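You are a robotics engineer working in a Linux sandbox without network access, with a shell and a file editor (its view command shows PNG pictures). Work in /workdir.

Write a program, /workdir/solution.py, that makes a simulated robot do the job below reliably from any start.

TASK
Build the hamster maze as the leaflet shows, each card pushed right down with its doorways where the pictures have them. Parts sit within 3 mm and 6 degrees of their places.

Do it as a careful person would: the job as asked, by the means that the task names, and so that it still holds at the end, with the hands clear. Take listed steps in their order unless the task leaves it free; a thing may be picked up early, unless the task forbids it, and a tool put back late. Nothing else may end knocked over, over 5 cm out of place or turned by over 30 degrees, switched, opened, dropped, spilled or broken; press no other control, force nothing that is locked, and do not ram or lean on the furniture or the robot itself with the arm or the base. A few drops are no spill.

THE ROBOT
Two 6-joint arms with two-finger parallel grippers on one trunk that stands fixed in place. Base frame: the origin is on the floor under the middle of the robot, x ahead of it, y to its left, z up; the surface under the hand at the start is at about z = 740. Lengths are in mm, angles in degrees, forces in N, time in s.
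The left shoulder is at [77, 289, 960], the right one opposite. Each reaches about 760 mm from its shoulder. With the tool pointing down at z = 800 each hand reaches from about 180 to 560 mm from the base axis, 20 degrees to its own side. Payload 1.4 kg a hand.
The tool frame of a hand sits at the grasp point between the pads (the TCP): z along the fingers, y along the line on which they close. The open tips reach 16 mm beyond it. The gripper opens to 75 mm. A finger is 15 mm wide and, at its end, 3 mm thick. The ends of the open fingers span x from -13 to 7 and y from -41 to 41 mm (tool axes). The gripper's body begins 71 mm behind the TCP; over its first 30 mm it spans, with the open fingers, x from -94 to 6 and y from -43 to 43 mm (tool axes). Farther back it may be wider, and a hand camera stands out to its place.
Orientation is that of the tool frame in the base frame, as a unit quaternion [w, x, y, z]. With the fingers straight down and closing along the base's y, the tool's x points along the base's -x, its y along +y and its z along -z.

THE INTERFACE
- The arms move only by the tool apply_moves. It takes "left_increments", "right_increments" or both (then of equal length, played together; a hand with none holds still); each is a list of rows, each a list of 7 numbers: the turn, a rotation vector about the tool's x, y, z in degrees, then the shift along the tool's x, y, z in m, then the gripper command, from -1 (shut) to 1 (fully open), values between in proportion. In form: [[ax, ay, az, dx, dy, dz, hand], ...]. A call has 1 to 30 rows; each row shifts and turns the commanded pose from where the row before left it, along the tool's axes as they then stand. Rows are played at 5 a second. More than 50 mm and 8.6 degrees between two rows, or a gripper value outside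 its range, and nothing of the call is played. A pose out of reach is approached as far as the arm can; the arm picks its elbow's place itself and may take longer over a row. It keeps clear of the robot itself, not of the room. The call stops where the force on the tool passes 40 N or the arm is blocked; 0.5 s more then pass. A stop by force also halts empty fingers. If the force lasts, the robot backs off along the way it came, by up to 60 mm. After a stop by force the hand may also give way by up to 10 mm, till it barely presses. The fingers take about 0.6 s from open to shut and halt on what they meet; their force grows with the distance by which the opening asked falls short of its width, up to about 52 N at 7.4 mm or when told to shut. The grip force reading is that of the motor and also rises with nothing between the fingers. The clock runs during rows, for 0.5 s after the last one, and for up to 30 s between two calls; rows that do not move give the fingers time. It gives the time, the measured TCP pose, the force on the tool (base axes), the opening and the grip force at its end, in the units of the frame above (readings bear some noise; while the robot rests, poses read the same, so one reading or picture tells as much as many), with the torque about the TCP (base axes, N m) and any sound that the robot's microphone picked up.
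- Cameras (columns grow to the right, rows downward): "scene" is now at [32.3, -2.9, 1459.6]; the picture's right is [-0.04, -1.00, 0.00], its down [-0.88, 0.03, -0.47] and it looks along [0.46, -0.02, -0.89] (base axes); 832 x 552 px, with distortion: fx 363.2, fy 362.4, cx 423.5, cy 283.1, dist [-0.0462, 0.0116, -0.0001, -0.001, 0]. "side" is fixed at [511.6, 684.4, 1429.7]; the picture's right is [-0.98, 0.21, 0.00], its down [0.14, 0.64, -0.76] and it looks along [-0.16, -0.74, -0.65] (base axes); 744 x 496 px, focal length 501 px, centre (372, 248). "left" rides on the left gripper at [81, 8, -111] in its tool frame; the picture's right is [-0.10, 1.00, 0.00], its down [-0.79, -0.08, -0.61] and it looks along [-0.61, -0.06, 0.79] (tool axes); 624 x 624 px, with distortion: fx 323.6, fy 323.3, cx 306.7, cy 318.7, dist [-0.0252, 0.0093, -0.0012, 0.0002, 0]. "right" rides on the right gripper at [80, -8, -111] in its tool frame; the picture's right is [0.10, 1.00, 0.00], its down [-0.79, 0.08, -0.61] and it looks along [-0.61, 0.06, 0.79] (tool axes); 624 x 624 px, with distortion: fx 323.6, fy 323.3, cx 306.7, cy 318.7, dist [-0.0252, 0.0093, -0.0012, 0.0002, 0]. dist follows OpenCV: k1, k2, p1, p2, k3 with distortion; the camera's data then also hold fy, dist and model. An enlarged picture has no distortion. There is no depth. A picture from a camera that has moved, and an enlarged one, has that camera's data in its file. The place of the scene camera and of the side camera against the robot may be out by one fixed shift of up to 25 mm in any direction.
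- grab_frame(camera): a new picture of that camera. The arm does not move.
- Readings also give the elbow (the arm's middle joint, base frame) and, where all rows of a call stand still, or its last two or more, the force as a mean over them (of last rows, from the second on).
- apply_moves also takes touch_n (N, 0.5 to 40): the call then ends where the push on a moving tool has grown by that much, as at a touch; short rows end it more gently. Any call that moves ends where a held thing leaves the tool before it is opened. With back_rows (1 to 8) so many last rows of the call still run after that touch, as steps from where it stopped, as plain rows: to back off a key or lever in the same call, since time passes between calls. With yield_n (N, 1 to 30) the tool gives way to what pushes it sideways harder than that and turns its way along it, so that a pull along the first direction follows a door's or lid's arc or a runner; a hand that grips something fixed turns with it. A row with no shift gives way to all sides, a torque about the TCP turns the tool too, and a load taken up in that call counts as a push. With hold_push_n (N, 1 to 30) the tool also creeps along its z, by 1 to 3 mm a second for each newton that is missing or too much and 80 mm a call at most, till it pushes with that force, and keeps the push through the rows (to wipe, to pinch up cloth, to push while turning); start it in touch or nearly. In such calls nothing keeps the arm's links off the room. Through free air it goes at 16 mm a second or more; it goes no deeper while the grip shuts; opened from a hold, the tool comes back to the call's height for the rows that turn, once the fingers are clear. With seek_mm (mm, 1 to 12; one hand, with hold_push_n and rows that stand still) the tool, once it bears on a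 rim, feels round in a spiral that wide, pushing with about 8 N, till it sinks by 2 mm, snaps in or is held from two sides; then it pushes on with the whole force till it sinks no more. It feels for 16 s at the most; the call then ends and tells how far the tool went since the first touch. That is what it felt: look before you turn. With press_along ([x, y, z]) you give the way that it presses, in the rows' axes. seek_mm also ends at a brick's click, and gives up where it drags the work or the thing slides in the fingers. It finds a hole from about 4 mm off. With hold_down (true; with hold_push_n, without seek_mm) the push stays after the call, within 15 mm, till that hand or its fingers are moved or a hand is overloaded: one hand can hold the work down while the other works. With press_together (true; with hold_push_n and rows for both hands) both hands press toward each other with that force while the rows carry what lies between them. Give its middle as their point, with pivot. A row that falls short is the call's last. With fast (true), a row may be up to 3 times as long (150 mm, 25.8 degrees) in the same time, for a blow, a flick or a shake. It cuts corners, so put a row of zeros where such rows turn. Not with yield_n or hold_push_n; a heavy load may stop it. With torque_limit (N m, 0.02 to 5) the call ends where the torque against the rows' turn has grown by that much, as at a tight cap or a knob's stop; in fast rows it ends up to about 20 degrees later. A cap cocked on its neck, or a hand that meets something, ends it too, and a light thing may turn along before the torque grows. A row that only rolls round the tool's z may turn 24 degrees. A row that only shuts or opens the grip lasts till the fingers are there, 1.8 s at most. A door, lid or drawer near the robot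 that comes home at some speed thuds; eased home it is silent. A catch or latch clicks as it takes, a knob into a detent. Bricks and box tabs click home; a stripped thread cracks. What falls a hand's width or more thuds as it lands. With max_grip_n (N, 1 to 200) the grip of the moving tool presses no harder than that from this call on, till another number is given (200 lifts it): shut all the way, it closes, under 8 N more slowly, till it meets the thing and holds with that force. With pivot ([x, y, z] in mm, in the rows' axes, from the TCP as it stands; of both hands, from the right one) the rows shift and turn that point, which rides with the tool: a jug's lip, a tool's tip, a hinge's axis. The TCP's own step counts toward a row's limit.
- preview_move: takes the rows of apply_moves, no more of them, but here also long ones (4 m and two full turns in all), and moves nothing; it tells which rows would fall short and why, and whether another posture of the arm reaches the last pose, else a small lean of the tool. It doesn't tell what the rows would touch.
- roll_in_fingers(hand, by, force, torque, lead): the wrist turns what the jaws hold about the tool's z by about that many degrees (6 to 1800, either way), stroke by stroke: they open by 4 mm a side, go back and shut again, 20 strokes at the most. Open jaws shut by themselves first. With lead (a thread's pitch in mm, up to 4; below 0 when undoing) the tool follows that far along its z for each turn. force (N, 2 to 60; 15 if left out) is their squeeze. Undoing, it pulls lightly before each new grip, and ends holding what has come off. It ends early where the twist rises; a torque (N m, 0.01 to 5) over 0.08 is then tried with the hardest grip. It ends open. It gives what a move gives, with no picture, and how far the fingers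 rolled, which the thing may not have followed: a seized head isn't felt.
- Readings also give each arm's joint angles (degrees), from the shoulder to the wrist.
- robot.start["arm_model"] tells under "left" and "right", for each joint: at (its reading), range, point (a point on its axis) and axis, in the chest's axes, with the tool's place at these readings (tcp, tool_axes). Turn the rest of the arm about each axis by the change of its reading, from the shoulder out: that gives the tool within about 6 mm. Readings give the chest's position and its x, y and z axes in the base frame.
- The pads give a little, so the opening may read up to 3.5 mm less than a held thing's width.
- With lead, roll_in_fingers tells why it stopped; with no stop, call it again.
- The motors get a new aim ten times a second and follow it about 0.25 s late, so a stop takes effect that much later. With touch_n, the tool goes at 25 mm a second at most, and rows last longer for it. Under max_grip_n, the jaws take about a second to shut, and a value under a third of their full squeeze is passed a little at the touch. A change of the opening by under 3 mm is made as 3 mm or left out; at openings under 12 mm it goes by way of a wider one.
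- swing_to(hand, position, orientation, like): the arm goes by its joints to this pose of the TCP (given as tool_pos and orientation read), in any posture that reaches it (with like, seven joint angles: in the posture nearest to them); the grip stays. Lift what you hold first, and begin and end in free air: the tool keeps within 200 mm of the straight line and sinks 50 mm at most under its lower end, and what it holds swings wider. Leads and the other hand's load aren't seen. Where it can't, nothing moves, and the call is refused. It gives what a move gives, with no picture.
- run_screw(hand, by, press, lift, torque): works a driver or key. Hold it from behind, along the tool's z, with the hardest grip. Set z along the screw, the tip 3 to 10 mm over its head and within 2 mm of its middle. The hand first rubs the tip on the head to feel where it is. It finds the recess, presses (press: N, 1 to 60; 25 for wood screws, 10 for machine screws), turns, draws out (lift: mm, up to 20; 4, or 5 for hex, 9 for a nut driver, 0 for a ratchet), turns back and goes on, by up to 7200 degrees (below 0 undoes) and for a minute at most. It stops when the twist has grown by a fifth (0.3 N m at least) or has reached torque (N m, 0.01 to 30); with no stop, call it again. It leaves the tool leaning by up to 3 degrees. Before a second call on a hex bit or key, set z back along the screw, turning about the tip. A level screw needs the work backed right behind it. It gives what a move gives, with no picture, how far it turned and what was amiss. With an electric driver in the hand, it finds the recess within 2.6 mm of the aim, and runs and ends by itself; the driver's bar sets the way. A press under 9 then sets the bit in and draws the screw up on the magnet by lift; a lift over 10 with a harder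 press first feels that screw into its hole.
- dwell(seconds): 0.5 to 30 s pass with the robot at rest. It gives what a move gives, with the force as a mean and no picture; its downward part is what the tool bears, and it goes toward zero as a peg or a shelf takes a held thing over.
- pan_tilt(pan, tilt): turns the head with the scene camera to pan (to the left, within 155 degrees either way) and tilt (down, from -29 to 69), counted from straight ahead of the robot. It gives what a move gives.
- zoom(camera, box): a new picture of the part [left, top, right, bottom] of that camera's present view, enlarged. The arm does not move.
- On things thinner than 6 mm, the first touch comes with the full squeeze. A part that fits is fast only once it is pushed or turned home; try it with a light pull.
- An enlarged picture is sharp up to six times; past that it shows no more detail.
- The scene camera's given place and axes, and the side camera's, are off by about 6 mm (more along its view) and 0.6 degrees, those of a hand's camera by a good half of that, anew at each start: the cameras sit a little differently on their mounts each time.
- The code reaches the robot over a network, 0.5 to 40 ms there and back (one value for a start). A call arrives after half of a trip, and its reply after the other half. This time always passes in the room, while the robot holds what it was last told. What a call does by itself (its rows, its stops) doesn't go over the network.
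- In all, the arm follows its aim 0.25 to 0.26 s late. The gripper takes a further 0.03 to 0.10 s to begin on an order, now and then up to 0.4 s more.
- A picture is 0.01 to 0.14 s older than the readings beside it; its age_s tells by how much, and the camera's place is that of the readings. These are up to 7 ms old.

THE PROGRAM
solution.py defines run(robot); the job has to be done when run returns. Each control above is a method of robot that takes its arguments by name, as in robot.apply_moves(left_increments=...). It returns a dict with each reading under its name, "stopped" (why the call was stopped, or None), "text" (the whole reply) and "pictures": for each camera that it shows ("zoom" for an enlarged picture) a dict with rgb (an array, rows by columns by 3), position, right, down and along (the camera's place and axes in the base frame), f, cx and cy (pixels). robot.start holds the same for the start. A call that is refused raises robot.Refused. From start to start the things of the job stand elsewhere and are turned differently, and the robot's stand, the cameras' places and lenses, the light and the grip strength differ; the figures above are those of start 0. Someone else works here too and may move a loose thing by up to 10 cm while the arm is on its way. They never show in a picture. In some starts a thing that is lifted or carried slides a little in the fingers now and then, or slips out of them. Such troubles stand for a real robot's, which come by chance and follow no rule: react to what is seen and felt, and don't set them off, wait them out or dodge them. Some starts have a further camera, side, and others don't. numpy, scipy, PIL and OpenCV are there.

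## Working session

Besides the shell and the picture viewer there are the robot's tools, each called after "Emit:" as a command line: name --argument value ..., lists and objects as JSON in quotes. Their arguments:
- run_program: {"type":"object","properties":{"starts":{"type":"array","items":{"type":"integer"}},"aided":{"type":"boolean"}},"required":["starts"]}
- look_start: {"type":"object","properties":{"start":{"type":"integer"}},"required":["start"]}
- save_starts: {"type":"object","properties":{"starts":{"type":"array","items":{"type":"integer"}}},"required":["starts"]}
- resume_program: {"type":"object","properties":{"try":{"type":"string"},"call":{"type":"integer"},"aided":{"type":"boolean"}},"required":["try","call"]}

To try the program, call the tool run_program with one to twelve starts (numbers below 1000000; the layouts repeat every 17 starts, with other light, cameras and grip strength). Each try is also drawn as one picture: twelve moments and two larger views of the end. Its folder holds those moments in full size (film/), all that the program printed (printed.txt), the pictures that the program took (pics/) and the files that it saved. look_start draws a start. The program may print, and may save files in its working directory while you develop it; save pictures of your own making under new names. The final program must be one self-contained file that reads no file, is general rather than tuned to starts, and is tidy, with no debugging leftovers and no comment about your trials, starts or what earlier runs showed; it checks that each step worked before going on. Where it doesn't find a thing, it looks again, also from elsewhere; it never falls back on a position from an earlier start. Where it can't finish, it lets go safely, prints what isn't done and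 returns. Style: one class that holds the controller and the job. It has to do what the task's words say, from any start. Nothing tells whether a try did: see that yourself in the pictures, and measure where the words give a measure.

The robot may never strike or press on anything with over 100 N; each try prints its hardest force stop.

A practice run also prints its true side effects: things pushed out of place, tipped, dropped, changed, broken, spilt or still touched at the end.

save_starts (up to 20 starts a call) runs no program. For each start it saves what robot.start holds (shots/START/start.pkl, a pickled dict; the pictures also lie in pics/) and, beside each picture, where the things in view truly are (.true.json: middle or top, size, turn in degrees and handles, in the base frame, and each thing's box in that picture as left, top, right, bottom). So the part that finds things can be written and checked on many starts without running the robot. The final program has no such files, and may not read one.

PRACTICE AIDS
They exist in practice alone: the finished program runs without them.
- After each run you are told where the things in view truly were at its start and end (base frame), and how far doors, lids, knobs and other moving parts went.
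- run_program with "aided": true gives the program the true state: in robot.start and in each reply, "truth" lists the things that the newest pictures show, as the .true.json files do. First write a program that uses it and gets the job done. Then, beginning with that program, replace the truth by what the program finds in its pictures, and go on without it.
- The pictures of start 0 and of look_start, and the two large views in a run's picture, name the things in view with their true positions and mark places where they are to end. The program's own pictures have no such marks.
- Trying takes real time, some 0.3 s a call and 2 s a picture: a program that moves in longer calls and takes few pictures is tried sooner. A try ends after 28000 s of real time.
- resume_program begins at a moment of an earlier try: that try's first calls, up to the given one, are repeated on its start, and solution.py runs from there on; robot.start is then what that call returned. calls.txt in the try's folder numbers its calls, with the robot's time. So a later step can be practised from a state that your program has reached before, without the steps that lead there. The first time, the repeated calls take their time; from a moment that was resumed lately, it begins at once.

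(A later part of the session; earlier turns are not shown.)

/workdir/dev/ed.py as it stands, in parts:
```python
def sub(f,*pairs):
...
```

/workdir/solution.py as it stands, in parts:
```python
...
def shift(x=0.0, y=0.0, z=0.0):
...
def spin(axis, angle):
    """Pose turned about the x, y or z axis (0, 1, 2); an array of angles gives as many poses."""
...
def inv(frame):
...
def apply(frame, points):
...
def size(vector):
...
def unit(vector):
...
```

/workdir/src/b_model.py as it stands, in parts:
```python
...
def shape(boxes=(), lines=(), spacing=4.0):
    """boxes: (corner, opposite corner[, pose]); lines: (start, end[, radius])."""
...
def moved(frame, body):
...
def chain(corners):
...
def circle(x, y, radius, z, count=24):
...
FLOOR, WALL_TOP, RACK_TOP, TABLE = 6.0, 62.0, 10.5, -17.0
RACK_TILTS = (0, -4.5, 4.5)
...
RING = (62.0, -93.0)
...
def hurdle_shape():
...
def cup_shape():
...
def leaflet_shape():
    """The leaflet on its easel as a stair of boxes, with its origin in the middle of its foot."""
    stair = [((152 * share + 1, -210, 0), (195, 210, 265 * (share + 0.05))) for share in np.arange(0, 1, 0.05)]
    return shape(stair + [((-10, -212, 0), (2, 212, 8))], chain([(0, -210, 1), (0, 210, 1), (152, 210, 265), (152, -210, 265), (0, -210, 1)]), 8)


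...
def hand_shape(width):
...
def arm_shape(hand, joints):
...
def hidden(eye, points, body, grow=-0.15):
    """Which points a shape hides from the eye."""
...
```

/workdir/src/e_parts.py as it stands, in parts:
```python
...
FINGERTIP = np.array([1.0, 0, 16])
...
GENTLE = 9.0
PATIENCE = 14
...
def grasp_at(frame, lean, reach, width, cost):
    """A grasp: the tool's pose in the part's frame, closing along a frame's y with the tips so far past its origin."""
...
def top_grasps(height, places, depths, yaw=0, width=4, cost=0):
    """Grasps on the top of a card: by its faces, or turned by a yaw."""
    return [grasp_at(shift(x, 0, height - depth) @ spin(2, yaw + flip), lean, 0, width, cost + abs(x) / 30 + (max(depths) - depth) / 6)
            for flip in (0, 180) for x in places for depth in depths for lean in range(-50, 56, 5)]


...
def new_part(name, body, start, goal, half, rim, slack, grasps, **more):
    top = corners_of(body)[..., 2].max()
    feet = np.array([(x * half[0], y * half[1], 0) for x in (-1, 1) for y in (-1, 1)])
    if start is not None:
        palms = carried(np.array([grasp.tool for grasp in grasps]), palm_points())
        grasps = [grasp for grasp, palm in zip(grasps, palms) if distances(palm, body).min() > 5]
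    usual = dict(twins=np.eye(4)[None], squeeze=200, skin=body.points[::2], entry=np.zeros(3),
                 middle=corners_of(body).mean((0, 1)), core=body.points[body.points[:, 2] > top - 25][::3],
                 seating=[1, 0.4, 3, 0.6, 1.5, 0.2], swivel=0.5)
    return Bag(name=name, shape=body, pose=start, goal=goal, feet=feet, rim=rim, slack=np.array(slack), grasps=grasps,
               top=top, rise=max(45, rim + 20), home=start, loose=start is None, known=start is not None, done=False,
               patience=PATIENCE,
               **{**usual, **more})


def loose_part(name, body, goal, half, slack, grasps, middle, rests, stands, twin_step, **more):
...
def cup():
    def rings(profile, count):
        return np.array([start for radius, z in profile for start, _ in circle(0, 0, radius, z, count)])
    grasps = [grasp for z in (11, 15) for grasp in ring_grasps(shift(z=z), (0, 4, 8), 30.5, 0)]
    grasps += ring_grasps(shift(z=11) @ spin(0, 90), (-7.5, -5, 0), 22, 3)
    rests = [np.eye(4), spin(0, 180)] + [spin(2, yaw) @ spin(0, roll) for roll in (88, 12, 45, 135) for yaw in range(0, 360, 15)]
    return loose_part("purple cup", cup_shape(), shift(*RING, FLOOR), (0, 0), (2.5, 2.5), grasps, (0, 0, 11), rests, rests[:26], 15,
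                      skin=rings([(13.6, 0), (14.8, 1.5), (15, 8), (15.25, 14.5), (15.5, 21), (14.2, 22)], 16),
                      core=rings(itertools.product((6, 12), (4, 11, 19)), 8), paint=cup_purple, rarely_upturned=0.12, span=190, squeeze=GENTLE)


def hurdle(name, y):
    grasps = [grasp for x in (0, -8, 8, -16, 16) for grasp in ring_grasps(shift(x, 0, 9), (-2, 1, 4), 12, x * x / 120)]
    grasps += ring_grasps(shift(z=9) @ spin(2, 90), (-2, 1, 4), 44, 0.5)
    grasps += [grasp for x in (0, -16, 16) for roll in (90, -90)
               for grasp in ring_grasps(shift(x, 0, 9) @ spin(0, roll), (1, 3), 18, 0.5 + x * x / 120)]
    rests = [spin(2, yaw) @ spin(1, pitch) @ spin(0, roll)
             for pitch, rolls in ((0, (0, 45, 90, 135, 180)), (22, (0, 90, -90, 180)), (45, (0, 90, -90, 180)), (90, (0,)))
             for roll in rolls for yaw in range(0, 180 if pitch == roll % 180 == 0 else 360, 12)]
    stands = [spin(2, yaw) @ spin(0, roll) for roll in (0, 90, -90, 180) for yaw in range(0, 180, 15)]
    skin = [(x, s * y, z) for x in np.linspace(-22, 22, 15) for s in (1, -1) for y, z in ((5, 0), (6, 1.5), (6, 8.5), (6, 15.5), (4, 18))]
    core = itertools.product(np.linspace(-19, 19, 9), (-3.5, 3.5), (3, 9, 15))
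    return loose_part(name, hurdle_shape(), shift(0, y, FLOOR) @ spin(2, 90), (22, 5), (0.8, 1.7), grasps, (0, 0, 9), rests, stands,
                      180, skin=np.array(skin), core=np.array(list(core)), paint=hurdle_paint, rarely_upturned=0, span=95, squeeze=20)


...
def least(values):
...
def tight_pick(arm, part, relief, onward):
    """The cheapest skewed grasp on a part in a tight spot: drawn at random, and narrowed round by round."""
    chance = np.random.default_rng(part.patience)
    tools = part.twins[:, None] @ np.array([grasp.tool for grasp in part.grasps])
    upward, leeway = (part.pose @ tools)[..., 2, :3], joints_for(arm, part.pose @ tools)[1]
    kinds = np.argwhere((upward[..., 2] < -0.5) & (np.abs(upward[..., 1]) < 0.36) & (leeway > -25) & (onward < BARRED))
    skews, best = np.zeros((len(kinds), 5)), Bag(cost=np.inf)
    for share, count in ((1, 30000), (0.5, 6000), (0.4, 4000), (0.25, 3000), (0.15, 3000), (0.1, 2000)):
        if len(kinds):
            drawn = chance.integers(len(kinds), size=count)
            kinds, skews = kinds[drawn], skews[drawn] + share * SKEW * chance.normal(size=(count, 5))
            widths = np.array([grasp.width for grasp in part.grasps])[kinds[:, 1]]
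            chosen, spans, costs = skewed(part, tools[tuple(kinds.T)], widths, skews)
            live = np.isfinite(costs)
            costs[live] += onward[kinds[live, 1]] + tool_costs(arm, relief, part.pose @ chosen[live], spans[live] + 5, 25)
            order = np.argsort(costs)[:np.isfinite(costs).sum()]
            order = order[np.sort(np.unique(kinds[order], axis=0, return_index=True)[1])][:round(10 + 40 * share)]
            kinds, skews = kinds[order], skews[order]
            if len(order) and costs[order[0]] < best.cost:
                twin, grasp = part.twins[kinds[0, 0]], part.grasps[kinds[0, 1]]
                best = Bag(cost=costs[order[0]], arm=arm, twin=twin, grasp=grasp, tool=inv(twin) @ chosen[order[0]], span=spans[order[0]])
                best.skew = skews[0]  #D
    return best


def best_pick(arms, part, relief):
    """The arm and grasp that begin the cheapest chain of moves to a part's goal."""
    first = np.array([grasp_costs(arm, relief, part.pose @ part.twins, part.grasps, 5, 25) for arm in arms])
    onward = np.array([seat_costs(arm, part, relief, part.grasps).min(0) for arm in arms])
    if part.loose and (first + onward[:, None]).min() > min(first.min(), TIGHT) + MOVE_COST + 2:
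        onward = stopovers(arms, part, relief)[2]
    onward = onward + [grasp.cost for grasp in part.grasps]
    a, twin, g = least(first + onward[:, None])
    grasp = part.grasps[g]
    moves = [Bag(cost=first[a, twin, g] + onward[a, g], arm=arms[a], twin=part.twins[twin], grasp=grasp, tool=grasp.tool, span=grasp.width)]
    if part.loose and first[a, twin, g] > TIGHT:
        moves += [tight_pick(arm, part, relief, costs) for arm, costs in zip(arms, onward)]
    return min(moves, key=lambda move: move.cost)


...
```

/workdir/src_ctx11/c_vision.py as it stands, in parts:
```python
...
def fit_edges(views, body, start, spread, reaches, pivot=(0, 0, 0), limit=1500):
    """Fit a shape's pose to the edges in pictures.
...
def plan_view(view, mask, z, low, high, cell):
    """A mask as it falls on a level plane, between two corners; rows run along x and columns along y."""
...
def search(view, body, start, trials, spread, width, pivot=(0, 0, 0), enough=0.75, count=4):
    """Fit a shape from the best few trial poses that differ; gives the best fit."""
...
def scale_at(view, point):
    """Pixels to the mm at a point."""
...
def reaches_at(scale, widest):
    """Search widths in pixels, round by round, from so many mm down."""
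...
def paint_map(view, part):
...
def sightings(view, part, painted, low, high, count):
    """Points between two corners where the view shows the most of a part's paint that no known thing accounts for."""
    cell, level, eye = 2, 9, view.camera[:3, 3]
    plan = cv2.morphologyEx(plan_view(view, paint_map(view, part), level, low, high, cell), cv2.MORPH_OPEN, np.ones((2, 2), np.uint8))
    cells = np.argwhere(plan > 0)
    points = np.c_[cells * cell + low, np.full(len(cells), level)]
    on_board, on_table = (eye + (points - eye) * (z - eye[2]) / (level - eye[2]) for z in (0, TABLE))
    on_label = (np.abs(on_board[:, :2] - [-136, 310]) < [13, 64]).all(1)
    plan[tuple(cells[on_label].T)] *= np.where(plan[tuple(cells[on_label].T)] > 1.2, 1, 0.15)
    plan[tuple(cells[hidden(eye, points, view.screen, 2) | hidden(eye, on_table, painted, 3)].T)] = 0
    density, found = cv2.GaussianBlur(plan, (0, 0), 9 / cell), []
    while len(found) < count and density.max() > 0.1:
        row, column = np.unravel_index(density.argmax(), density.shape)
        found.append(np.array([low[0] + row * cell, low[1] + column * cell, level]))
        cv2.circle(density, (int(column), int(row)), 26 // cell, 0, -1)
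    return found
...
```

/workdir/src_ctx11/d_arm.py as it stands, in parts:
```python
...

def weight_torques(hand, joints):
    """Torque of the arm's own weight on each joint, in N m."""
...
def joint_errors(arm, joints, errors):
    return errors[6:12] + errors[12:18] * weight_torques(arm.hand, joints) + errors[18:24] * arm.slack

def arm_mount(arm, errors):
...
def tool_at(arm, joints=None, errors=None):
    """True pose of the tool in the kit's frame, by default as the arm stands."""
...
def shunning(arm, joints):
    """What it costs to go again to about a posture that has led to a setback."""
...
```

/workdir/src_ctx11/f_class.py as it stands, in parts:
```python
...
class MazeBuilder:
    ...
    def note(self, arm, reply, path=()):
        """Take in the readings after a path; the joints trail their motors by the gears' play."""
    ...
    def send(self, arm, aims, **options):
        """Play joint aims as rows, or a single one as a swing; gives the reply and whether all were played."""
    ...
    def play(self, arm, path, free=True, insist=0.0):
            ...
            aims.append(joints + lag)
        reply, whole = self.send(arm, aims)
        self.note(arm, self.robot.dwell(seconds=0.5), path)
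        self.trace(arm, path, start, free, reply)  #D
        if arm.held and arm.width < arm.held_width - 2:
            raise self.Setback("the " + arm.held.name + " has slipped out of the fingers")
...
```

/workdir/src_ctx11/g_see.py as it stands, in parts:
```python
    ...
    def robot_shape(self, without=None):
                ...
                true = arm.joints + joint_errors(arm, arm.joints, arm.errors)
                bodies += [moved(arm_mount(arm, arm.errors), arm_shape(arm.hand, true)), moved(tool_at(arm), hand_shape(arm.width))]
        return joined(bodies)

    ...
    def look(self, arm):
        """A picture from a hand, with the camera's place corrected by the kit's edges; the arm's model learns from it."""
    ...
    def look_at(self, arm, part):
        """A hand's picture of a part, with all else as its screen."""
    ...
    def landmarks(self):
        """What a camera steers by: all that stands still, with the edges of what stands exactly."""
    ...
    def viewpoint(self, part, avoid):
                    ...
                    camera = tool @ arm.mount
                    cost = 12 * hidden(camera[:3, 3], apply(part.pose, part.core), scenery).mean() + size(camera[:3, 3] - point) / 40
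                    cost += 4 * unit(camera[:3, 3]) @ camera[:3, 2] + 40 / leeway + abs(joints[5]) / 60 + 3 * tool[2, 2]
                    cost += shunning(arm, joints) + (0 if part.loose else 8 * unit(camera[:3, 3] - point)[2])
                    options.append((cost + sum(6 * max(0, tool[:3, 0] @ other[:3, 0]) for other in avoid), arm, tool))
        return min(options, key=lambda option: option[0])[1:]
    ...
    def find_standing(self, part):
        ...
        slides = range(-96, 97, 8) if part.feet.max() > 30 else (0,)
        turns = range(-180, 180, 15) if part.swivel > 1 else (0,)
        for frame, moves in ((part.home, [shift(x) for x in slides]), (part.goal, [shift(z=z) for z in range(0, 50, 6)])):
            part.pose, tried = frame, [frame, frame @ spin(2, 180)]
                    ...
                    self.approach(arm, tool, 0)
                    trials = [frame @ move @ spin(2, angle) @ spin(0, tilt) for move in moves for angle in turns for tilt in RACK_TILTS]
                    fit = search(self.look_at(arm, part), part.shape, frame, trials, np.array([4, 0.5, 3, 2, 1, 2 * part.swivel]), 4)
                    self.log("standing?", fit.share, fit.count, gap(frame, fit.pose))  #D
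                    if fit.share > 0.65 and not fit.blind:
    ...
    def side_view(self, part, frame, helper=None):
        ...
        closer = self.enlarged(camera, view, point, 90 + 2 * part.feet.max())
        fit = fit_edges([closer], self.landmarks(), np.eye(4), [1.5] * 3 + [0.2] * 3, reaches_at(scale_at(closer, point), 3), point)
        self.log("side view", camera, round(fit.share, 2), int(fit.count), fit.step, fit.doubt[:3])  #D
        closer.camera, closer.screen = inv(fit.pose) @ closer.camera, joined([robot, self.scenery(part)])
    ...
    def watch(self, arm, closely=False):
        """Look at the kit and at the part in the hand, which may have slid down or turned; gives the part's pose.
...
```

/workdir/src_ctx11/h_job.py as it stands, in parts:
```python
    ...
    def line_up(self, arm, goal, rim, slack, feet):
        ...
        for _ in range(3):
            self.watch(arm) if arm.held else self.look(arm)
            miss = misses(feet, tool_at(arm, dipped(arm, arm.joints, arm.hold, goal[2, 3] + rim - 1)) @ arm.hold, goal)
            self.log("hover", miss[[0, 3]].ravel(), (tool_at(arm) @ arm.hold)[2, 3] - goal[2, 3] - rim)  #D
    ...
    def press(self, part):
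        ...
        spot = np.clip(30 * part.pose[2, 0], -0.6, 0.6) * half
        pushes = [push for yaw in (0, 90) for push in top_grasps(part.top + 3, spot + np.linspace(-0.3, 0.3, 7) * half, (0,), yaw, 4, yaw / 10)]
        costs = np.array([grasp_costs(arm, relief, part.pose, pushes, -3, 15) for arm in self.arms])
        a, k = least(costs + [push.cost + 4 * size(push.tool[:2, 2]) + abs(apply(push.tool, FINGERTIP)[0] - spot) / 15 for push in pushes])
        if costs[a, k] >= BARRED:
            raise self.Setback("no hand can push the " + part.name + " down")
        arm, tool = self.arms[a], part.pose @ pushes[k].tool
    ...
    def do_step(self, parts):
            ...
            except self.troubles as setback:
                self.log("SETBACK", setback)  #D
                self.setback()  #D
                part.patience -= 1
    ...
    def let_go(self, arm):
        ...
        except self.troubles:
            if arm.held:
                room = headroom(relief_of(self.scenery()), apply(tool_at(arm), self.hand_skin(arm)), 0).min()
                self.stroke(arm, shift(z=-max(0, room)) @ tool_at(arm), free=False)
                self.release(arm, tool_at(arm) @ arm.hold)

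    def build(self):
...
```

```bash
cd /workdir && python3 - <<'E'
exec(open('dev/ed.py').read())
sub('b_model.py',
"""    return shape(stair + [((-10, -212, 0), (2, 212, 8))], chain([(0, -210, 1), (0, 210, 1), (152, 210, 265), (152, -210, 265), (0, -210, 1)]), 8)
""",
"""    outline = chain([(0, -210, 1), (0, 210, 1), (152, 210, 265), (152, -210, 265), (0, -210, 1)])
    return shape(stair + [((-10, -212, 0), (2, 212, 8))], outline, 8)
""")
sub('c_vision.py',
"""    plan = cv2.morphologyEx(plan_view(view, paint_map(view, part), level, low, high, cell), cv2.MORPH_OPEN, np.ones((2, 2), np.uint8))
""",
"""    plan = plan_view(view, paint_map(view, part), level, low, high, cell)
    plan = cv2.morphologyEx(plan, cv2.MORPH_OPEN, np.ones((2, 2), np.uint8))
""")
sub('d_arm.py',"def weight_torques(hand, joints):","def weight_torques(joints):","weight_torques(arm.hand, joints)","weight_torques(joints)")
sub('e_parts.py',
"""    return [grasp_at(shift(x, 0, height - depth) @ spin(2, yaw + flip), lean, 0, width, cost + abs(x) / 30 + (max(depths) - depth) / 6)
""",
"""    return [grasp_at(shift(x, 0, height - depth) @ spin(2, yaw + flip), lean, 0, width,
                     cost + abs(x) / 30 + (max(depths) - depth) / 6)
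""",
"""               top=top, rise=max(45, rim + 20), home=start, loose=start is None, known=start is not None, done=False,
               patience=PATIENCE,
               **{**usual, **more})
""",
"""               top=top, rise=max(45, rim + 20), home=start, loose=start is None, known=start is not None, done=False,
               patience=PATIENCE, **{**usual, **more})
""",
"""        return np.array([start for radius, z in profile for start, _ in circle(0, 0, radius, z, count)])
    grasps""","""        return np.array([start for radius, z in profile for start, _ in circle(0, 0, radius, z, count)])

    grasps""",
"""    rests = [np.eye(4), spin(0, 180)] + [spin(2, yaw) @ spin(0, roll) for roll in (88, 12, 45, 135) for yaw in range(0, 360, 15)]
    return loose_part("purple cup", cup_shape(), shift(*RING, FLOOR), (0, 0), (2.5, 2.5), grasps, (0, 0, 11), rests, rests[:26], 15,
                      skin=rings([(13.6, 0), (14.8, 1.5), (15, 8), (15.25, 14.5), (15.5, 21), (14.2, 22)], 16),
                      core=rings(itertools.product((6, 12), (4, 11, 19)), 8), paint=cup_purple, rarely_upturned=0.12, span=190, squeeze=GENTLE)
""",
"""    stands = [np.eye(4), spin(0, 180)] + [spin(2, yaw) @ spin(0, 88) for yaw in range(0, 360, 15)]
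    rests = stands + [spin(2, yaw) @ spin(0, roll) for roll in (12, 45, 135) for yaw in range(0, 360, 15)]
    skin = rings([(13.6, 0), (14.8, 1.5), (15, 8), (15.25, 14.5), (15.5, 21), (14.2, 22)], 16)
    core = rings(itertools.product((6, 12), (4, 11, 19)), 8)
    return loose_part("purple cup", cup_shape(), shift(*RING, FLOOR), (0, 0), (2.5, 2.5), grasps, (0, 0, 11), rests, stands,
                      15, skin=skin, core=core, paint=cup_purple, rarely_upturned=0.12, span=190, squeeze=GENTLE)
""",
"""    skin = [(x, s * y, z) for x in np.linspace(-22, 22, 15) for s in (1, -1) for y, z in ((5, 0), (6, 1.5), (6, 8.5), (6, 15.5), (4, 18))]
    core = itertools.product(np.linspace(-19, 19, 9), (-3.5, 3.5), (3, 9, 15))
    return loose_part(name, hurdle_shape(), shift(0, y, FLOOR) @ spin(2, 90), (22, 5), (0.8, 1.7), grasps, (0, 0, 9), rests, stands,
                      180, skin=np.array(skin), core=np.array(list(core)), paint=hurdle_paint, rarely_upturned=0, span=95, squeeze=20)
""",
"""    profile = (5, 0), (6, 1.5), (6, 8.5), (6, 15.5), (4, 18)
    skin = np.array([(x, s * out, z) for x in np.linspace(-22, 22, 15) for s in (1, -1) for out, z in profile])
    core = np.array(list(itertools.product(np.linspace(-19, 19, 9), (-3.5, 3.5), (3, 9, 15))))
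    return loose_part(name, hurdle_shape(), shift(0, y, FLOOR) @ spin(2, 90), (22, 5), (0.8, 1.7), grasps, (0, 0, 9), rests,
                      stands, 180, skin=skin, core=core, paint=hurdle_paint, rarely_upturned=0, span=95, squeeze=20)
""",
"""                best = Bag(cost=costs[order[0]], arm=arm, twin=twin, grasp=grasp, tool=inv(twin) @ chosen[order[0]], span=spans[order[0]])
""",
"""                best = Bag(cost=costs[order[0]], arm=arm, twin=twin, grasp=grasp, tool=inv(twin) @ chosen[order[0]],
                           span=spans[order[0]])
""",
"""    moves = [Bag(cost=first[a, twin, g] + onward[a, g], arm=arms[a], twin=part.twins[twin], grasp=grasp, tool=grasp.tool, span=grasp.width)]
""",
"""    moves = [Bag(cost=first[a, twin, g] + onward[a, g], arm=arms[a], twin=part.twins[twin], grasp=grasp, tool=grasp.tool,
                 span=grasp.width)]
""")
sub('f_class.py',
"""        reply, whole = self.send(arm, aims)
        self.note(arm, self.robot.dwell(seconds=0.5), path)
        self.trace(arm, path, start, free, reply)  #D
""",
"""        whole = self.send(arm, aims)[1]
        self.note(arm, self.robot.dwell(seconds=0.5), path)
""")
sub('g_see.py',
"""                bodies += [moved(arm_mount(arm, arm.errors), arm_shape(arm.hand, true)), moved(tool_at(arm), hand_shape(arm.width))]
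""",
"""                bodies.append(moved(arm_mount(arm, arm.errors), arm_shape(arm.hand, true)))
                bodies.append(moved(tool_at(arm), hand_shape(arm.width)))
""",
"""                    cost = 12 * hidden(camera[:3, 3], apply(part.pose, part.core), scenery).mean() + size(camera[:3, 3] - point) / 40
                    cost += 4 * unit(camera[:3, 3]) @ camera[:3, 2] + 40 / leeway + abs(joints[5]) / 60 + 3 * tool[2, 2]
                    cost += shunning(arm, joints) + (0 if part.loose else 8 * unit(camera[:3, 3] - point)[2])
""",
"""                    eye = camera[:3, 3]
                    cost = 12 * hidden(eye, apply(part.pose, part.core), scenery).mean() + size(eye - point) / 40
                    cost += 4 * unit(eye) @ camera[:3, 2] + 40 / leeway + abs(joints[5]) / 60 + 3 * tool[2, 2]
                    cost += shunning(arm, joints) + (0 if part.loose else 8 * unit(eye - point)[2])
""",
"""        turns = range(-180, 180, 15) if part.swivel > 1 else (0,)
""",
"""        angles = range(-180, 180, 15) if part.swivel > 1 else (0,)
        turns = [spin(2, angle) @ spin(0, tilt) for angle in angles for tilt in RACK_TILTS]
        spread = np.array([4, 0.5, 3, 2, 1, 2 * part.swivel])
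""",
"""                    trials = [frame @ move @ spin(2, angle) @ spin(0, tilt) for move in moves for angle in turns for tilt in RACK_TILTS]
                    fit = search(self.look_at(arm, part), part.shape, frame, trials, np.array([4, 0.5, 3, 2, 1, 2 * part.swivel]), 4)
""",
"""                    trials = [frame @ move @ turned for move in moves for turned in turns]
                    fit = search(self.look_at(arm, part), part.shape, frame, trials, spread, 4)
""",
"""        fit = fit_edges([closer], self.landmarks(), np.eye(4), [1.5] * 3 + [0.2] * 3, reaches_at(scale_at(closer, point), 3), point)
""",
"""        reaches = reaches_at(scale_at(closer, point), 3)
        fit = fit_edges([closer], self.landmarks(), np.eye(4), [1.5] * 3 + [0.2] * 3, reaches, point)
""")
sub('h_job.py',
"""        pushes = [push for yaw in (0, 90) for push in top_grasps(part.top + 3, spot + np.linspace(-0.3, 0.3, 7) * half, (0,), yaw, 4, yaw / 10)]
""",
"""        places = spot + np.linspace(-0.3, 0.3, 7) * half
        pushes = [push for yaw in (0, 90) for push in top_grasps(part.top + 3, places, (0,), yaw, 4, yaw / 10)]
""",
"""        a, k = least(costs + [push.cost + 4 * size(push.tool[:2, 2]) + abs(apply(push.tool, FINGERTIP)[0] - spot) / 15 for push in pushes])
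""",
"""        a, k = least(costs + [push.cost + 4 * size(push.tool[:2, 2]) + abs(apply(push.tool, FINGERTIP)[0] - spot) / 15
                              for push in pushes])
""",
"""            self.watch(arm) if arm.held else self.look(arm)
""",
"""            if arm.held:
                self.watch(arm)
            else:
                self.look(arm)
""",
"""                self.log("SETBACK", setback)  #D
""",
"""                print("Trying anew, as", setback)
                self.log("SETBACK", setback)  #D
""")
E
python3 build.py final; awk 'length>130{print NR": "$0}' solution.py; python3 dev/mk.py dev/full.py
```

```text
1981 lines
2068 lines
```

```bash
cd /workdir && tail -3 solution.py && wc -l solution.py && ls runs | tail -3
```

```text
    except Exception: print(traceback.format_exc()[-700:])
    finally: pickle.dump((_K,_T),open('log.pkl','wb'));print('real',round(time.time()-_t0),'cpu',round(time.process_time()),{k:round(v) for k,v in _TC.items()});print('\n'*0)
MazeBuilder.MAXT=6000;MazeBuilder.MAXSET=5
2069 solution.py
039_start64
039_start65
039_start66
```

Emit:
run_program --starts '[67,68,69,70,71,72,73,74,75,81]' --aided true

```text
start 67: the program ran to its end; ended at 1387 s after 1082 calls; force stops 0; side effects: none; picture: runs/040_start67/film.png
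truly, at the start (base frame, mm): striped hurdle middle [413.0, 516.0, 766.0], turned 137.0 degrees; striped hurdle middle [471.0, 317.0, 766.0], turned -171.0 degrees; purple treat cup middle [270.0, 570.0, 751.0], turned -45.0 degrees; blue maze card middle [438.0, 350.0, 785.0], turned 0.0 degrees; yellow maze card middle [438.0, 412.0, 785.0], turned 0.0 degrees; pink maze card middle [458.0, -72.0, 785.0], turned 0.0 degrees; white maze card middle [458.0, -124.0, 785.0], turned 0.0 degrees; orange maze card middle [458.0, -20.0, 785.0], turned 0.0 degrees; green start gate middle [498.0, -185.0, 795.0], turned -90.0 degrees; red goal gate middle [423.0, -185.0, 795.0], turned -90.0 degrees; black maze flag middle [523.0, 487.0, 814.0], turned -90.0 degrees; maze base middle [423.0, 160.0, 788.0], turned -90.0 degrees; hamster maze kit board middle [423.0, 160.0, 758.0], turned -90.0 degrees
truly, at the end (base frame, mm): striped hurdle middle [423.0, 66.0, 772.0], turned 90.0 degrees; striped hurdle middle [423.0, 252.0, 772.0], turned 90.0 degrees; purple treat cup middle [486.0, 65.0, 774.0], turned 164.0 degrees; blue maze card middle [392.0, 160.0, 791.0], turned -90.0 degrees; yellow maze card middle [454.0, 159.0, 791.0], turned -90.0 degrees; pink maze card middle [423.0, 222.0, 791.0], turned 0.0 degrees; white maze card middle [423.0, 159.0, 791.0], turned 0.0 degrees; orange maze card middle [422.0, 98.0, 791.0], turned 0.0 degrees; green start gate middle [325.0, 253.0, 801.0], turned -90.0 degrees; red goal gate middle [521.0, 66.0, 801.0], turned -90.0 degrees; black maze flag middle [528.0, 110.0, 820.0], turned -89.0 degrees
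Trying anew, as the purple cup has not gone into its seat
The maze is built.
real 1749 cpu 159 {'apply_moves': 658, 'dwell': 406, 'grab_frame': 134, 'pan_tilt': 47, 'zoom': 43, 'swing_to': 93}

start 68: the program did not end by itself; ended at 49 s after 27 calls; force stops 0; side effects: none; picture: runs/040_start68/film.png
truly, at the start (base frame, mm): striped hurdle middle [537.0, 96.0, 746.0], turned 92.0 degrees; striped hurdle middle [277.0, 370.0, 749.0], turned 44.0 degrees; purple treat cup middle [517.0, 13.0, 768.0], turned -5.0 degrees; blue maze card middle [388.0, 150.0, 785.0], turned 0.0 degrees; yellow maze card middle [388.0, 212.0, 785.0], turned 0.0 degrees; pink maze card middle [408.0, -272.0, 785.0], turned 0.0 degrees; white maze card middle [408.0, -324.0, 785.0], turned 0.0 degrees; orange maze card middle [408.0, -220.0, 785.0], turned 0.0 degrees; green start gate middle [448.0, -385.0, 795.0], turned -90.0 degrees; red goal gate middle [373.0, -385.0, 795.0], turned -90.0 degrees; black maze flag middle [473.0, 287.0, 814.0], turned -90.0 degrees
truly, at the end (base frame, mm): striped hurdle middle [537.0, 96.0, 746.0], turned 92.0 degrees; striped hurdle middle [277.0, 370.0, 749.0], turned 44.0 degrees; purple treat cup middle [517.0, 13.0, 768.0], turned -5.0 degrees; blue maze card middle [388.0, 150.0, 785.0], turned 0.0 degrees; yellow maze card middle [388.0, 212.0, 785.0], turned 0.0 degrees; pink maze card middle [408.0, -272.0, 785.0], turned 0.0 degrees; white maze card middle [408.0, -324.0, 785.0], turned 0.0 degrees; orange maze card middle [408.0, -220.0, 785.0], turned 0.0 degrees; green start gate middle [448.0, -385.0, 795.0], turned -90.0 degrees; red goal gate middle [373.0, -385.0, 795.0], turned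 -90.0 degrees; black maze flag middle [473.0, 287.0, 814.0], turned -90.0 degrees; maze base middle [373.0, -40.0, 788.0], turned -90.0 degrees; hamster maze leaflet middle [672.0, 28.0, 873.0], turned -86.0 degrees; hamster maze kit board middle [373.0, -40.0, 758.0], turned -90.0 degrees

start 69: the program ran to its end; ended at 1125 s after 756 calls; force stops 0; side effects: none; picture: runs/040_start69/film.png
truly, at the start (base frame, mm): striped hurdle middle [361.0, 447.0, 766.0], turned -127.0 degrees; striped hurdle middle [499.0, 442.0, 766.0], turned 37.0 degrees; purple treat cup middle [424.0, 406.0, 768.0], turned 125.0 degrees; blue maze card middle [388.0, 250.0, 785.0], turned 0.0 degrees; yellow maze card middle [388.0, 312.0, 785.0], turned 0.0 degrees; pink maze card middle [408.0, -172.0, 785.0], turned 0.0 degrees; white maze card middle [408.0, -224.0, 785.0], turned 0.0 degrees; orange maze card middle [408.0, -120.0, 785.0], turned 0.0 degrees; green start gate middle [448.0, -285.0, 795.0], turned -90.0 degrees; red goal gate middle [373.0, -285.0, 795.0], turned -90.0 degrees; black maze flag middle [473.0, 386.0, 814.0], turned -90.0 degrees
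truly, at the end (base frame, mm): striped hurdle middle [373.0, -32.0, 772.0], turned 91.0 degrees; striped hurdle middle [372.0, 153.0, 772.0], turned -90.0 degrees; purple treat cup middle [436.0, -33.0, 774.0], turned 106.0 degrees; blue maze card middle [342.0, 60.0, 791.0], turned -90.0 degrees; yellow maze card middle [404.0, 60.0, 791.0], turned -90.0 degrees; pink maze card middle [373.0, 122.0, 791.0], turned 0.0 degrees; white maze card middle [373.0, 60.0, 791.0], turned 0.0 degrees; orange maze card middle [373.0, -2.0, 791.0], turned 0.0 degrees; green start gate middle [275.0, 153.0, 801.0], turned -90.0 degrees; red goal gate middle [471.0, -33.0, 801.0], turned -90.0 degrees; black maze flag middle [477.0, 10.0, 820.0], turned -91.0 degrees
The maze is built.
real 1420 cpu 158 {'apply_moves': 672, 'dwell': 269, 'grab_frame': 94, 'pan_tilt': 22, 'zoom': 34, 'swing_to': 55}

start 70: the program ran to its end; ended at 1619 s after 829 calls; force stops 0; side effects: none; picture: runs/040_start70/film.png
truly, at the start (base frame, mm): striped hurdle middle [315.0, 241.0, 762.0], turned 17.0 degrees; striped hurdle middle [541.0, 393.0, 766.0], turned -129.0 degrees; purple treat cup middle [481.0, 395.0, 768.0], turned 69.0 degrees; blue maze card middle [488.0, 200.0, 785.0], turned 0.0 degrees; yellow maze card middle [488.0, 262.0, 785.0], turned 0.0 degrees; pink maze card middle [508.0, -222.0, 785.0], turned 0.0 degrees; white maze card middle [508.0, -274.0, 785.0], turned 0.0 degrees; orange maze card middle [508.0, -170.0, 785.0], turned 0.0 degrees; green start gate middle [548.0, -335.0, 795.0], turned -90.0 degrees; red goal gate middle [473.0, -335.0, 795.0], turned -90.0 degrees; black maze flag middle [573.0, 337.0, 814.0],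 turned -90.0 degrees
truly, at the end (base frame, mm): striped hurdle middle [472.0, -83.0, 772.0], turned -90.0 degrees; striped hurdle middle [473.0, 103.0, 772.0], turned 90.0 degrees; purple treat cup middle [536.0, -84.0, 774.0], turned 49.0 degrees; blue maze card middle [441.0, 10.0, 791.0], turned -90.0 degrees; yellow maze card middle [503.0, 10.0, 791.0], turned -90.0 degrees; pink maze card middle [472.0, 72.0, 791.0], turned 0.0 degrees; white maze card middle [472.0, 10.0, 791.0], turned 0.0 degrees; orange maze card middle [472.0, -52.0, 791.0], turned 0.0 degrees; green start gate middle [374.0, 103.0, 801.0], turned -90.0 degrees; red goal gate middle [571.0, -83.0, 801.0], turned -90.0 degrees; black maze flag middle [578.0, -40.0, 820.0], turned -90.0 degrees
The maze is built.
real 2036 cpu 256 {'apply_moves': 795, 'dwell': 370, 'grab_frame': 158, 'pan_tilt': 21, 'zoom': 76, 'swing_to': 73}

start 71: the program ran to its end; ended at 1536 s after 886 calls; force stops 0; side effects: none; picture: runs/040_start71/film.png
truly, at the start (base frame, mm): striped hurdle middle [283.0, 306.0, 766.0], turned -61.0 degrees; striped hurdle middle [413.0, 229.0, 766.0], turned -27.0 degrees; purple treat cup middle [374.0, 418.0, 751.0], turned 50.0 degrees; blue maze card middle [438.0, 200.0, 785.0], turned 0.0 degrees; yellow maze card middle [438.0, 262.0, 785.0], turned 0.0 degrees; pink maze card middle [458.0, -222.0, 785.0], turned 0.0 degrees; white maze card middle [458.0, -274.0, 785.0], turned 0.0 degrees; orange maze card middle [458.0, -170.0, 785.0], turned 0.0 degrees; green start gate middle [498.0, -335.0, 795.0], turned -90.0 degrees; red goal gate middle [423.0, -335.0, 795.0], turned -90.0 degrees; black maze flag middle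 [523.0, 337.0, 814.0], turned -90.0 degrees; maze base middle [423.0, 10.0, 788.0], turned -90.0 degrees; hamster maze kit board middle [423.0, 10.0, 758.0], turned -90.0 degrees
truly, at the end (base frame, mm): striped hurdle middle [423.0, 103.0, 772.0], turned 90.0 degrees; striped hurdle middle [423.0, -84.0, 772.0], turned -90.0 degrees; purple treat cup middle [484.0, -83.0, 774.0], turned -175.0 degrees; blue maze card middle [392.0, 10.0, 791.0], turned -90.0 degrees; yellow maze card middle [454.0, 10.0, 791.0], turned -90.0 degrees; pink maze card middle [423.0, 72.0, 791.0], turned 0.0 degrees; white maze card middle [423.0, 10.0, 791.0], turned 0.0 degrees; orange maze card middle [423.0, -52.0, 791.0], turned 0.0 degrees; green start gate middle [325.0, 103.0, 801.0], turned -90.0 degrees; red goal gate middle [521.0, -83.0, 801.0], turned -90.0 degrees; black maze flag middle [528.0, -39.0, 820.0], turned -91.0 degrees
The maze is built.
real 2035 cpu 201 {'apply_moves': 778, 'dwell': 431, 'grab_frame': 151, 'pan_tilt': 40, 'zoom': 49, 'swing_to': 97}

start 72: the program ran to its end; ended at 1442 s after 922 calls; force stops 0; side effects: none; picture: runs/040_start72/film.png
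truly, at the start (base frame, mm): striped hurdle middle [275.0, 342.0, 766.0], turned 81.0 degrees; striped hurdle middle [416.0, 337.0, 766.0], turned -152.0 degrees; purple treat cup middle [372.0, 273.0, 768.0], turned 89.0 degrees; blue maze card middle [388.0, 150.0, 785.0], turned 0.0 degrees; yellow maze card middle [388.0, 212.0, 785.0], turned 0.0 degrees; pink maze card middle [408.0, -272.0, 785.0], turned 0.0 degrees; white maze card middle [408.0, -324.0, 785.0], turned 0.0 degrees; orange maze card middle [408.0, -220.0, 785.0], turned 0.0 degrees; green start gate middle [448.0, -385.0, 795.0], turned -90.0 degrees; red goal gate middle [373.0, -385.0, 795.0], turned -90.0 degrees; black maze flag middle [473.0, 286.0, 814.0], turned -90.0 degrees; maze base middle [373.0, -40.0, 788.0], turned -90.0 degrees; hamster maze kit board middle [373.0, -40.0, 758.0], turned -90.0 degrees; hamster maze leaflet middle [655.0, 40.0, 873.0], turned -93.0 degrees
truly, at the end (base frame, mm): striped hurdle middle [373.0, 54.0, 772.0], turned -90.0 degrees; striped hurdle middle [374.0, -132.0, 772.0], turned 90.0 degrees; purple treat cup middle [436.0, -133.0, 774.0], turned 121.0 degrees; blue maze card middle [342.0, -40.0, 791.0], turned -90.0 degrees; yellow maze card middle [404.0, -40.0, 791.0], turned -90.0 degrees; pink maze card middle [373.0, 22.0, 791.0], turned 0.0 degrees; white maze card middle [373.0, -40.0, 791.0], turned 0.0 degrees; orange maze card middle [373.0, -101.0, 791.0], turned 0.0 degrees; green start gate middle [275.0, 53.0, 801.0], turned -90.0 degrees; red goal gate middle [472.0, -133.0, 801.0], turned -90.0 degrees; black maze flag middle [530.0, -11.0, 752.0], turned -6.0 degrees; maze base middle [373.0, -40.0, 788.0],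 turned -90.0 degrees; hamster maze kit board middle [373.0, -40.0, 758.0], turned -90.0 degrees; hamster maze leaflet middle [655.0, 40.0, 873.0], turned -93.0 degrees
Trying anew, as the flag is not in its seat
Trying anew, as the flag is not to be found
Trying anew, as the flag is not to be found
Trying anew, as the flag is not to be found
Trying anew, as the flag is not to be found
ABORT too many setbacks
real 1696 cpu 203 {'apply_moves': 667, 'dwell': 320, 'grab_frame': 122, 'pan_tilt': 24, 'zoom': 42, 'swing_to': 76}

start 73: the program ran to its end; ended at 2061 s after 1182 calls; force stops 0; side effects: none; picture: runs/040_start73/film.png
truly, at the start (base frame, mm): striped hurdle middle [635.0, 414.0, 746.0], turned 89.0 degrees; striped hurdle middle [426.0, 378.0, 766.0], turned -172.0 degrees; purple treat cup middle [561.0, 470.0, 751.0], turned -175.0 degrees; blue maze card middle [488.0, 250.0, 785.0], turned 0.0 degrees; yellow maze card middle [488.0, 312.0, 785.0], turned 0.0 degrees; pink maze card middle [508.0, -172.0, 785.0], turned 0.0 degrees; white maze card middle [508.0, -224.0, 785.0], turned 0.0 degrees; orange maze card middle [508.0, -120.0, 785.0], turned 0.0 degrees; green start gate middle [548.0, -285.0, 795.0], turned -90.0 degrees; red goal gate middle [473.0, -285.0, 795.0], turned -90.0 degrees; black maze flag middle [573.0, 387.0, 814.0], turned -90.0 degrees
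truly, at the end (base frame, mm): striped hurdle middle [473.0, 153.0, 772.0], turned -90.0 degrees; striped hurdle middle [473.0, -33.0, 772.0], turned 90.0 degrees; purple treat cup middle [535.0, -34.0, 774.0], turned 65.0 degrees; blue maze card middle [442.0, 60.0, 791.0], turned -90.0 degrees; yellow maze card middle [504.0, 60.0, 791.0], turned -90.0 degrees; pink maze card middle [473.0, 122.0, 791.0], turned 0.0 degrees; white maze card middle [473.0, 60.0, 791.0], turned 0.0 degrees; orange maze card middle [472.0, -3.0, 791.0], turned 0.0 degrees; green start gate middle [375.0, 152.0, 801.0], turned -90.0 degrees; red goal gate middle [572.0, -34.0, 801.0], turned -90.0 degrees; black maze flag middle [578.0, 9.0, 820.0], turned -91.0 degrees
Trying anew, as the purple cup has not gone into its seat
Trying anew, as the purple cup is not where it was
The maze is built.
real 2619 cpu 303 {'apply_moves': 978, 'dwell': 579, 'grab_frame': 205, 'pan_tilt': 45, 'zoom': 91, 'swing_to': 149}

start 74: the program ran to its end; ended at 1350 s after 782 calls; force stops 0; side effects: none; picture: runs/040_start74/film.png
truly, at the start (base frame, mm): striped hurdle middle [455.0, 425.0, 766.0], turned -56.0 degrees; striped hurdle middle [492.0, 491.0, 766.0], turned 157.0 degrees; purple treat cup middle [300.0, 469.0, 755.0], turned 88.0 degrees; blue maze card middle [488.0, 300.0, 785.0], turned 0.0 degrees; yellow maze card middle [488.0, 362.0, 785.0], turned 0.0 degrees; pink maze card middle [508.0, -122.0, 785.0], turned 0.0 degrees; white maze card middle [508.0, -174.0, 785.0], turned 0.0 degrees; orange maze card middle [508.0, -70.0, 785.0], turned 0.0 degrees; green start gate middle [548.0, -235.0, 795.0], turned -90.0 degrees; red goal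 gate middle [473.0, -235.0, 795.0], turned -90.0 degrees; black maze flag middle [573.0, 437.0, 814.0], turned -90.0 degrees
truly, at the end (base frame, mm): striped hurdle middle [472.0, 18.0, 772.0], turned -90.0 degrees; striped hurdle middle [474.0, 203.0, 772.0], turned 90.0 degrees; purple treat cup middle [535.0, 17.0, 774.0], turned -146.0 degrees; blue maze card middle [442.0, 110.0, 791.0], turned -90.0 degrees; yellow maze card middle [504.0, 110.0, 791.0], turned -90.0 degrees; pink maze card middle [473.0, 172.0, 791.0], turned 0.0 degrees; white maze card middle [473.0, 110.0, 791.0], turned 0.0 degrees; orange maze card middle [474.0, 48.0, 791.0], turned 0.0 degrees; green start gate middle [375.0, 204.0, 801.0], turned -90.0 degrees; red goal gate middle [571.0, 17.0, 801.0], turned -90.0 degrees; black maze flag middle [577.0, 60.0, 820.0], turned -90.0 degrees
The maze is built.
real 1778 cpu 154 {'apply_moves': 700, 'dwell': 391, 'grab_frame': 136, 'pan_tilt': 17, 'zoom': 48, 'swing_to': 86}

start 75: the program ran to its end; ended at 1644 s after 891 calls; force stops 0; side effects: none; picture: runs/040_start75/film.png
truly, at the start (base frame, mm): striped hurdle middle [331.0, 346.0, 766.0], turned -107.0 degrees; striped hurdle middle [259.0, 38.0, 746.0], turned 104.0 degrees; purple treat cup middle [457.0, 429.0, 755.0], turned -5.0 degrees; blue maze card middle [438.0, 200.0, 785.0], turned 0.0 degrees; yellow maze card middle [438.0, 262.0, 785.0], turned 0.0 degrees; pink maze card middle [458.0, -222.0, 785.0], turned 0.0 degrees; white maze card middle [458.0, -274.0, 785.0], turned 0.0 degrees; orange maze card middle [458.0, -170.0, 785.0], turned 0.0 degrees; green start gate middle [498.0, -335.0, 795.0], turned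 -90.0 degrees; red goal gate middle [423.0, -335.0, 795.0], turned -90.0 degrees; black maze flag middle [523.0, 337.0, 814.0], turned -90.0 degrees; maze base middle [423.0, 10.0, 788.0], turned -90.0 degrees; hamster maze kit board middle [423.0, 10.0, 758.0], turned -90.0 degrees; hamster maze leaflet middle [725.0, 88.0, 873.0], turned -89.0 degrees
truly, at the end (base frame, mm): striped hurdle middle [422.0, 104.0, 772.0], turned 90.0 degrees; striped hurdle middle [423.0, -83.0, 772.0], turned 90.0 degrees; purple treat cup middle [484.0, -82.0, 774.0], turned -169.0 degrees; blue maze card middle [392.0, 10.0, 791.0], turned -90.0 degrees; yellow maze card middle [454.0, 10.0, 791.0], turned -90.0 degrees; pink maze card middle [423.0, 72.0, 791.0], turned 0.0 degrees; white maze card middle [424.0, 10.0, 791.0], turned 0.0 degrees; orange maze card middle [423.0, -52.0, 791.0], turned 0.0 degrees; green start gate middle [324.0, 103.0, 801.0], turned -90.0 degrees; red goal gate middle [522.0, -82.0, 801.0], turned -90.0 degrees; black maze flag middle [529.0, -39.0, 820.0], turned -88.0 degrees
The maze is built.
real 2104 cpu 228 {'apply_moves': 834, 'dwell': 414, 'grab_frame': 166, 'pan_tilt': 20, 'zoom': 64, 'swing_to': 89}

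start 81: the program ran to its end; ended at 1212 s after 804 calls; force stops 0; side effects: none; picture: runs/040_start81/film.png
truly, at the start (base frame, mm): striped hurdle middle [275.0, 299.0, 766.0], turned -56.0 degrees; striped hurdle middle [369.0, 470.0, 749.0], turned -35.0 degrees; purple treat cup middle [406.0, 421.0, 768.0], turned -103.0 degrees; blue maze card middle [438.0, 250.0, 785.0], turned 0.0 degrees; yellow maze card middle [438.0, 312.0, 785.0], turned 0.0 degrees; pink maze card middle [458.0, -172.0, 785.0], turned 0.0 degrees; white maze card middle [458.0, -224.0, 785.0], turned 0.0 degrees; orange maze card middle [458.0, -120.0, 785.0], turned 0.0 degrees; green start gate middle [498.0, -285.0, 795.0], turned -90.0 degrees; red goal gate middle [423.0, -285.0, 795.0], turned -90.0 degrees; black maze flag middle [523.0, 387.0, 814.0], turned -90.0 degrees; maze base middle [423.0, 60.0, 788.0], turned -90.0 degrees; hamster maze kit board middle [423.0, 60.0, 758.0], turned -90.0 degrees
truly, at the end (base frame, mm): striped hurdle middle [423.0, -33.0, 772.0], turned -90.0 degrees; striped hurdle middle [423.0, 154.0, 772.0], turned 90.0 degrees; purple treat cup middle [485.0, -33.0, 774.0], turned -122.0 degrees; blue maze card middle [393.0, 60.0, 791.0], turned -90.0 degrees; yellow maze card middle [455.0, 60.0, 791.0], turned -90.0 degrees; pink maze card middle [423.0, 122.0, 791.0], turned 0.0 degrees; white maze card middle [423.0, 60.0, 791.0], turned 0.0 degrees; orange maze card middle [424.0, -2.0, 791.0], turned 0.0 degrees; green start gate middle [325.0, 153.0, 801.0], turned -90.0 degrees; red goal gate middle [522.0, -33.0, 801.0], turned -90.0 degrees; black maze flag middle [528.0, 11.0, 820.0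], turned -91.0 degrees
The maze is built.
real 1568 cpu 204 {'apply_moves': 570, 'dwell': 297, 'grab_frame': 102, 'pan_tilt': 23, 'zoom': 46, 'swing_to': 86}
```

```bash
cd /workdir; ls runs/040_start68; cat runs/040_start68/printed.txt; tail -5 runs/040_start68/calls.txt; ./L 68 | tail -12 | cut -c1-200; for s in 67 69 70 71 72 73 74 75 81; do echo "== $s"; ./Q $s | grep -v "^$" | grep -E "C@|!!|False|high| p[0-9-]"; done
```

```text
calls.txt
film
film.png
log.txt
pics
printed.txt
solution.py
23 47.0 s apply_moves
24 48.0 s dwell
25 49.2 s apply_moves
26 49.2 s grab_frame
27 49.4 s zoom
 12 look left 0.9 717 [-25.69 12.51 -1.32 -0.12 -2.34 -1.58] [0.39 0.33 0.4 0.03]
 13 look right 0.74 1107 [-26.81 16.39 0.31 -3.41 0.52 3.43] [0.37 0.26 0.3 0.03]
 13 route 1 0.0 27
 15 route 1 0.0 27
 20 overview 0.79 [0.03 -0. -0.07 -0.01 -0.03 -0.01]
 21 sighting right hurdle [-100 406 9] 0.99 [-95.18 410.99 -0.68]
 22 sighting purple cup [154 56 9] 1.13 [144.63 53.2 11.]
 22 sighting left hurdle [154 138 9] 1.01 [164.4 136.17 -11.]
 22 route 1 0.0 45
 26 look left 0.84 902 [-0.67 -0.77 -7.51 0.13 0.63 0.06] [0.12 0.06 0.13 0.02]
 27 examine purple cup [144.63 53.2 11.] 0.88 78 0.89 [144.3 52.49 11.] [-0. 0. 1.] [(1.03, 0), (0.61, 180), (0.51, 88), (0.51, 88)]
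 27 study [1.03 0.61 0.51 0.51]
== 67
27 purple cup left 10.2 SLID@65 C@88 SLID@108 C@108 C@128 C@149 SLID@167 C@167 SLID@193 C@193 C@213 set set set
   !!  234 SETBACK the purple cup has not gone into its seat
244 purple cup left 9.8 SLID@279 C@295 SLID@318 C@318 SLID@336 IN(high) False 1.49
== 69
== 70
== 71
   !!  74 SHORT left None ["left hand out of reach, approached as far as the arm can: row 1 (row 1: the arm can't take that pose from this posture; short by
149 right hurdle left 16.0 C@197 C@215 IN True 0.48
794 flag left 9.1 C@845 IN True 
== 72
703 flag left 6.6 IN False 
786 flag right 4.5 SLID@815 SLID@825 SLID@841 IN(high)
   !!  856 SETBACK the flag is not in its seat
   !!  871 SETBACK the flag is not to be found
   !!  887 SETBACK the flag is not to be found
   !!  904 SETBACK the flag is not to be found
   !!  922 SETBACK the flag is not to be found
== 73
28 purple cup left 12.0 SLID@73 C@93 C@111 C@131 C@158 C@180 C@213 C@233 set set set
   !!  256 SETBACK the purple cup has not gone into its seat
   !!  271 SETBACK the purple cup is not where it was
351 right hurdle left 4.5 C@407 IN True 0.22
== 74
== 75
   !!  63 SHORT left None ["left hand out of reach, approached as far as the arm can: row 1 (row 1: the arm can't take that pose from this posture; short by
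71 purple cup left 8.8 SLID@108 SLID@130 IN(high) True 0.46
== 81
```

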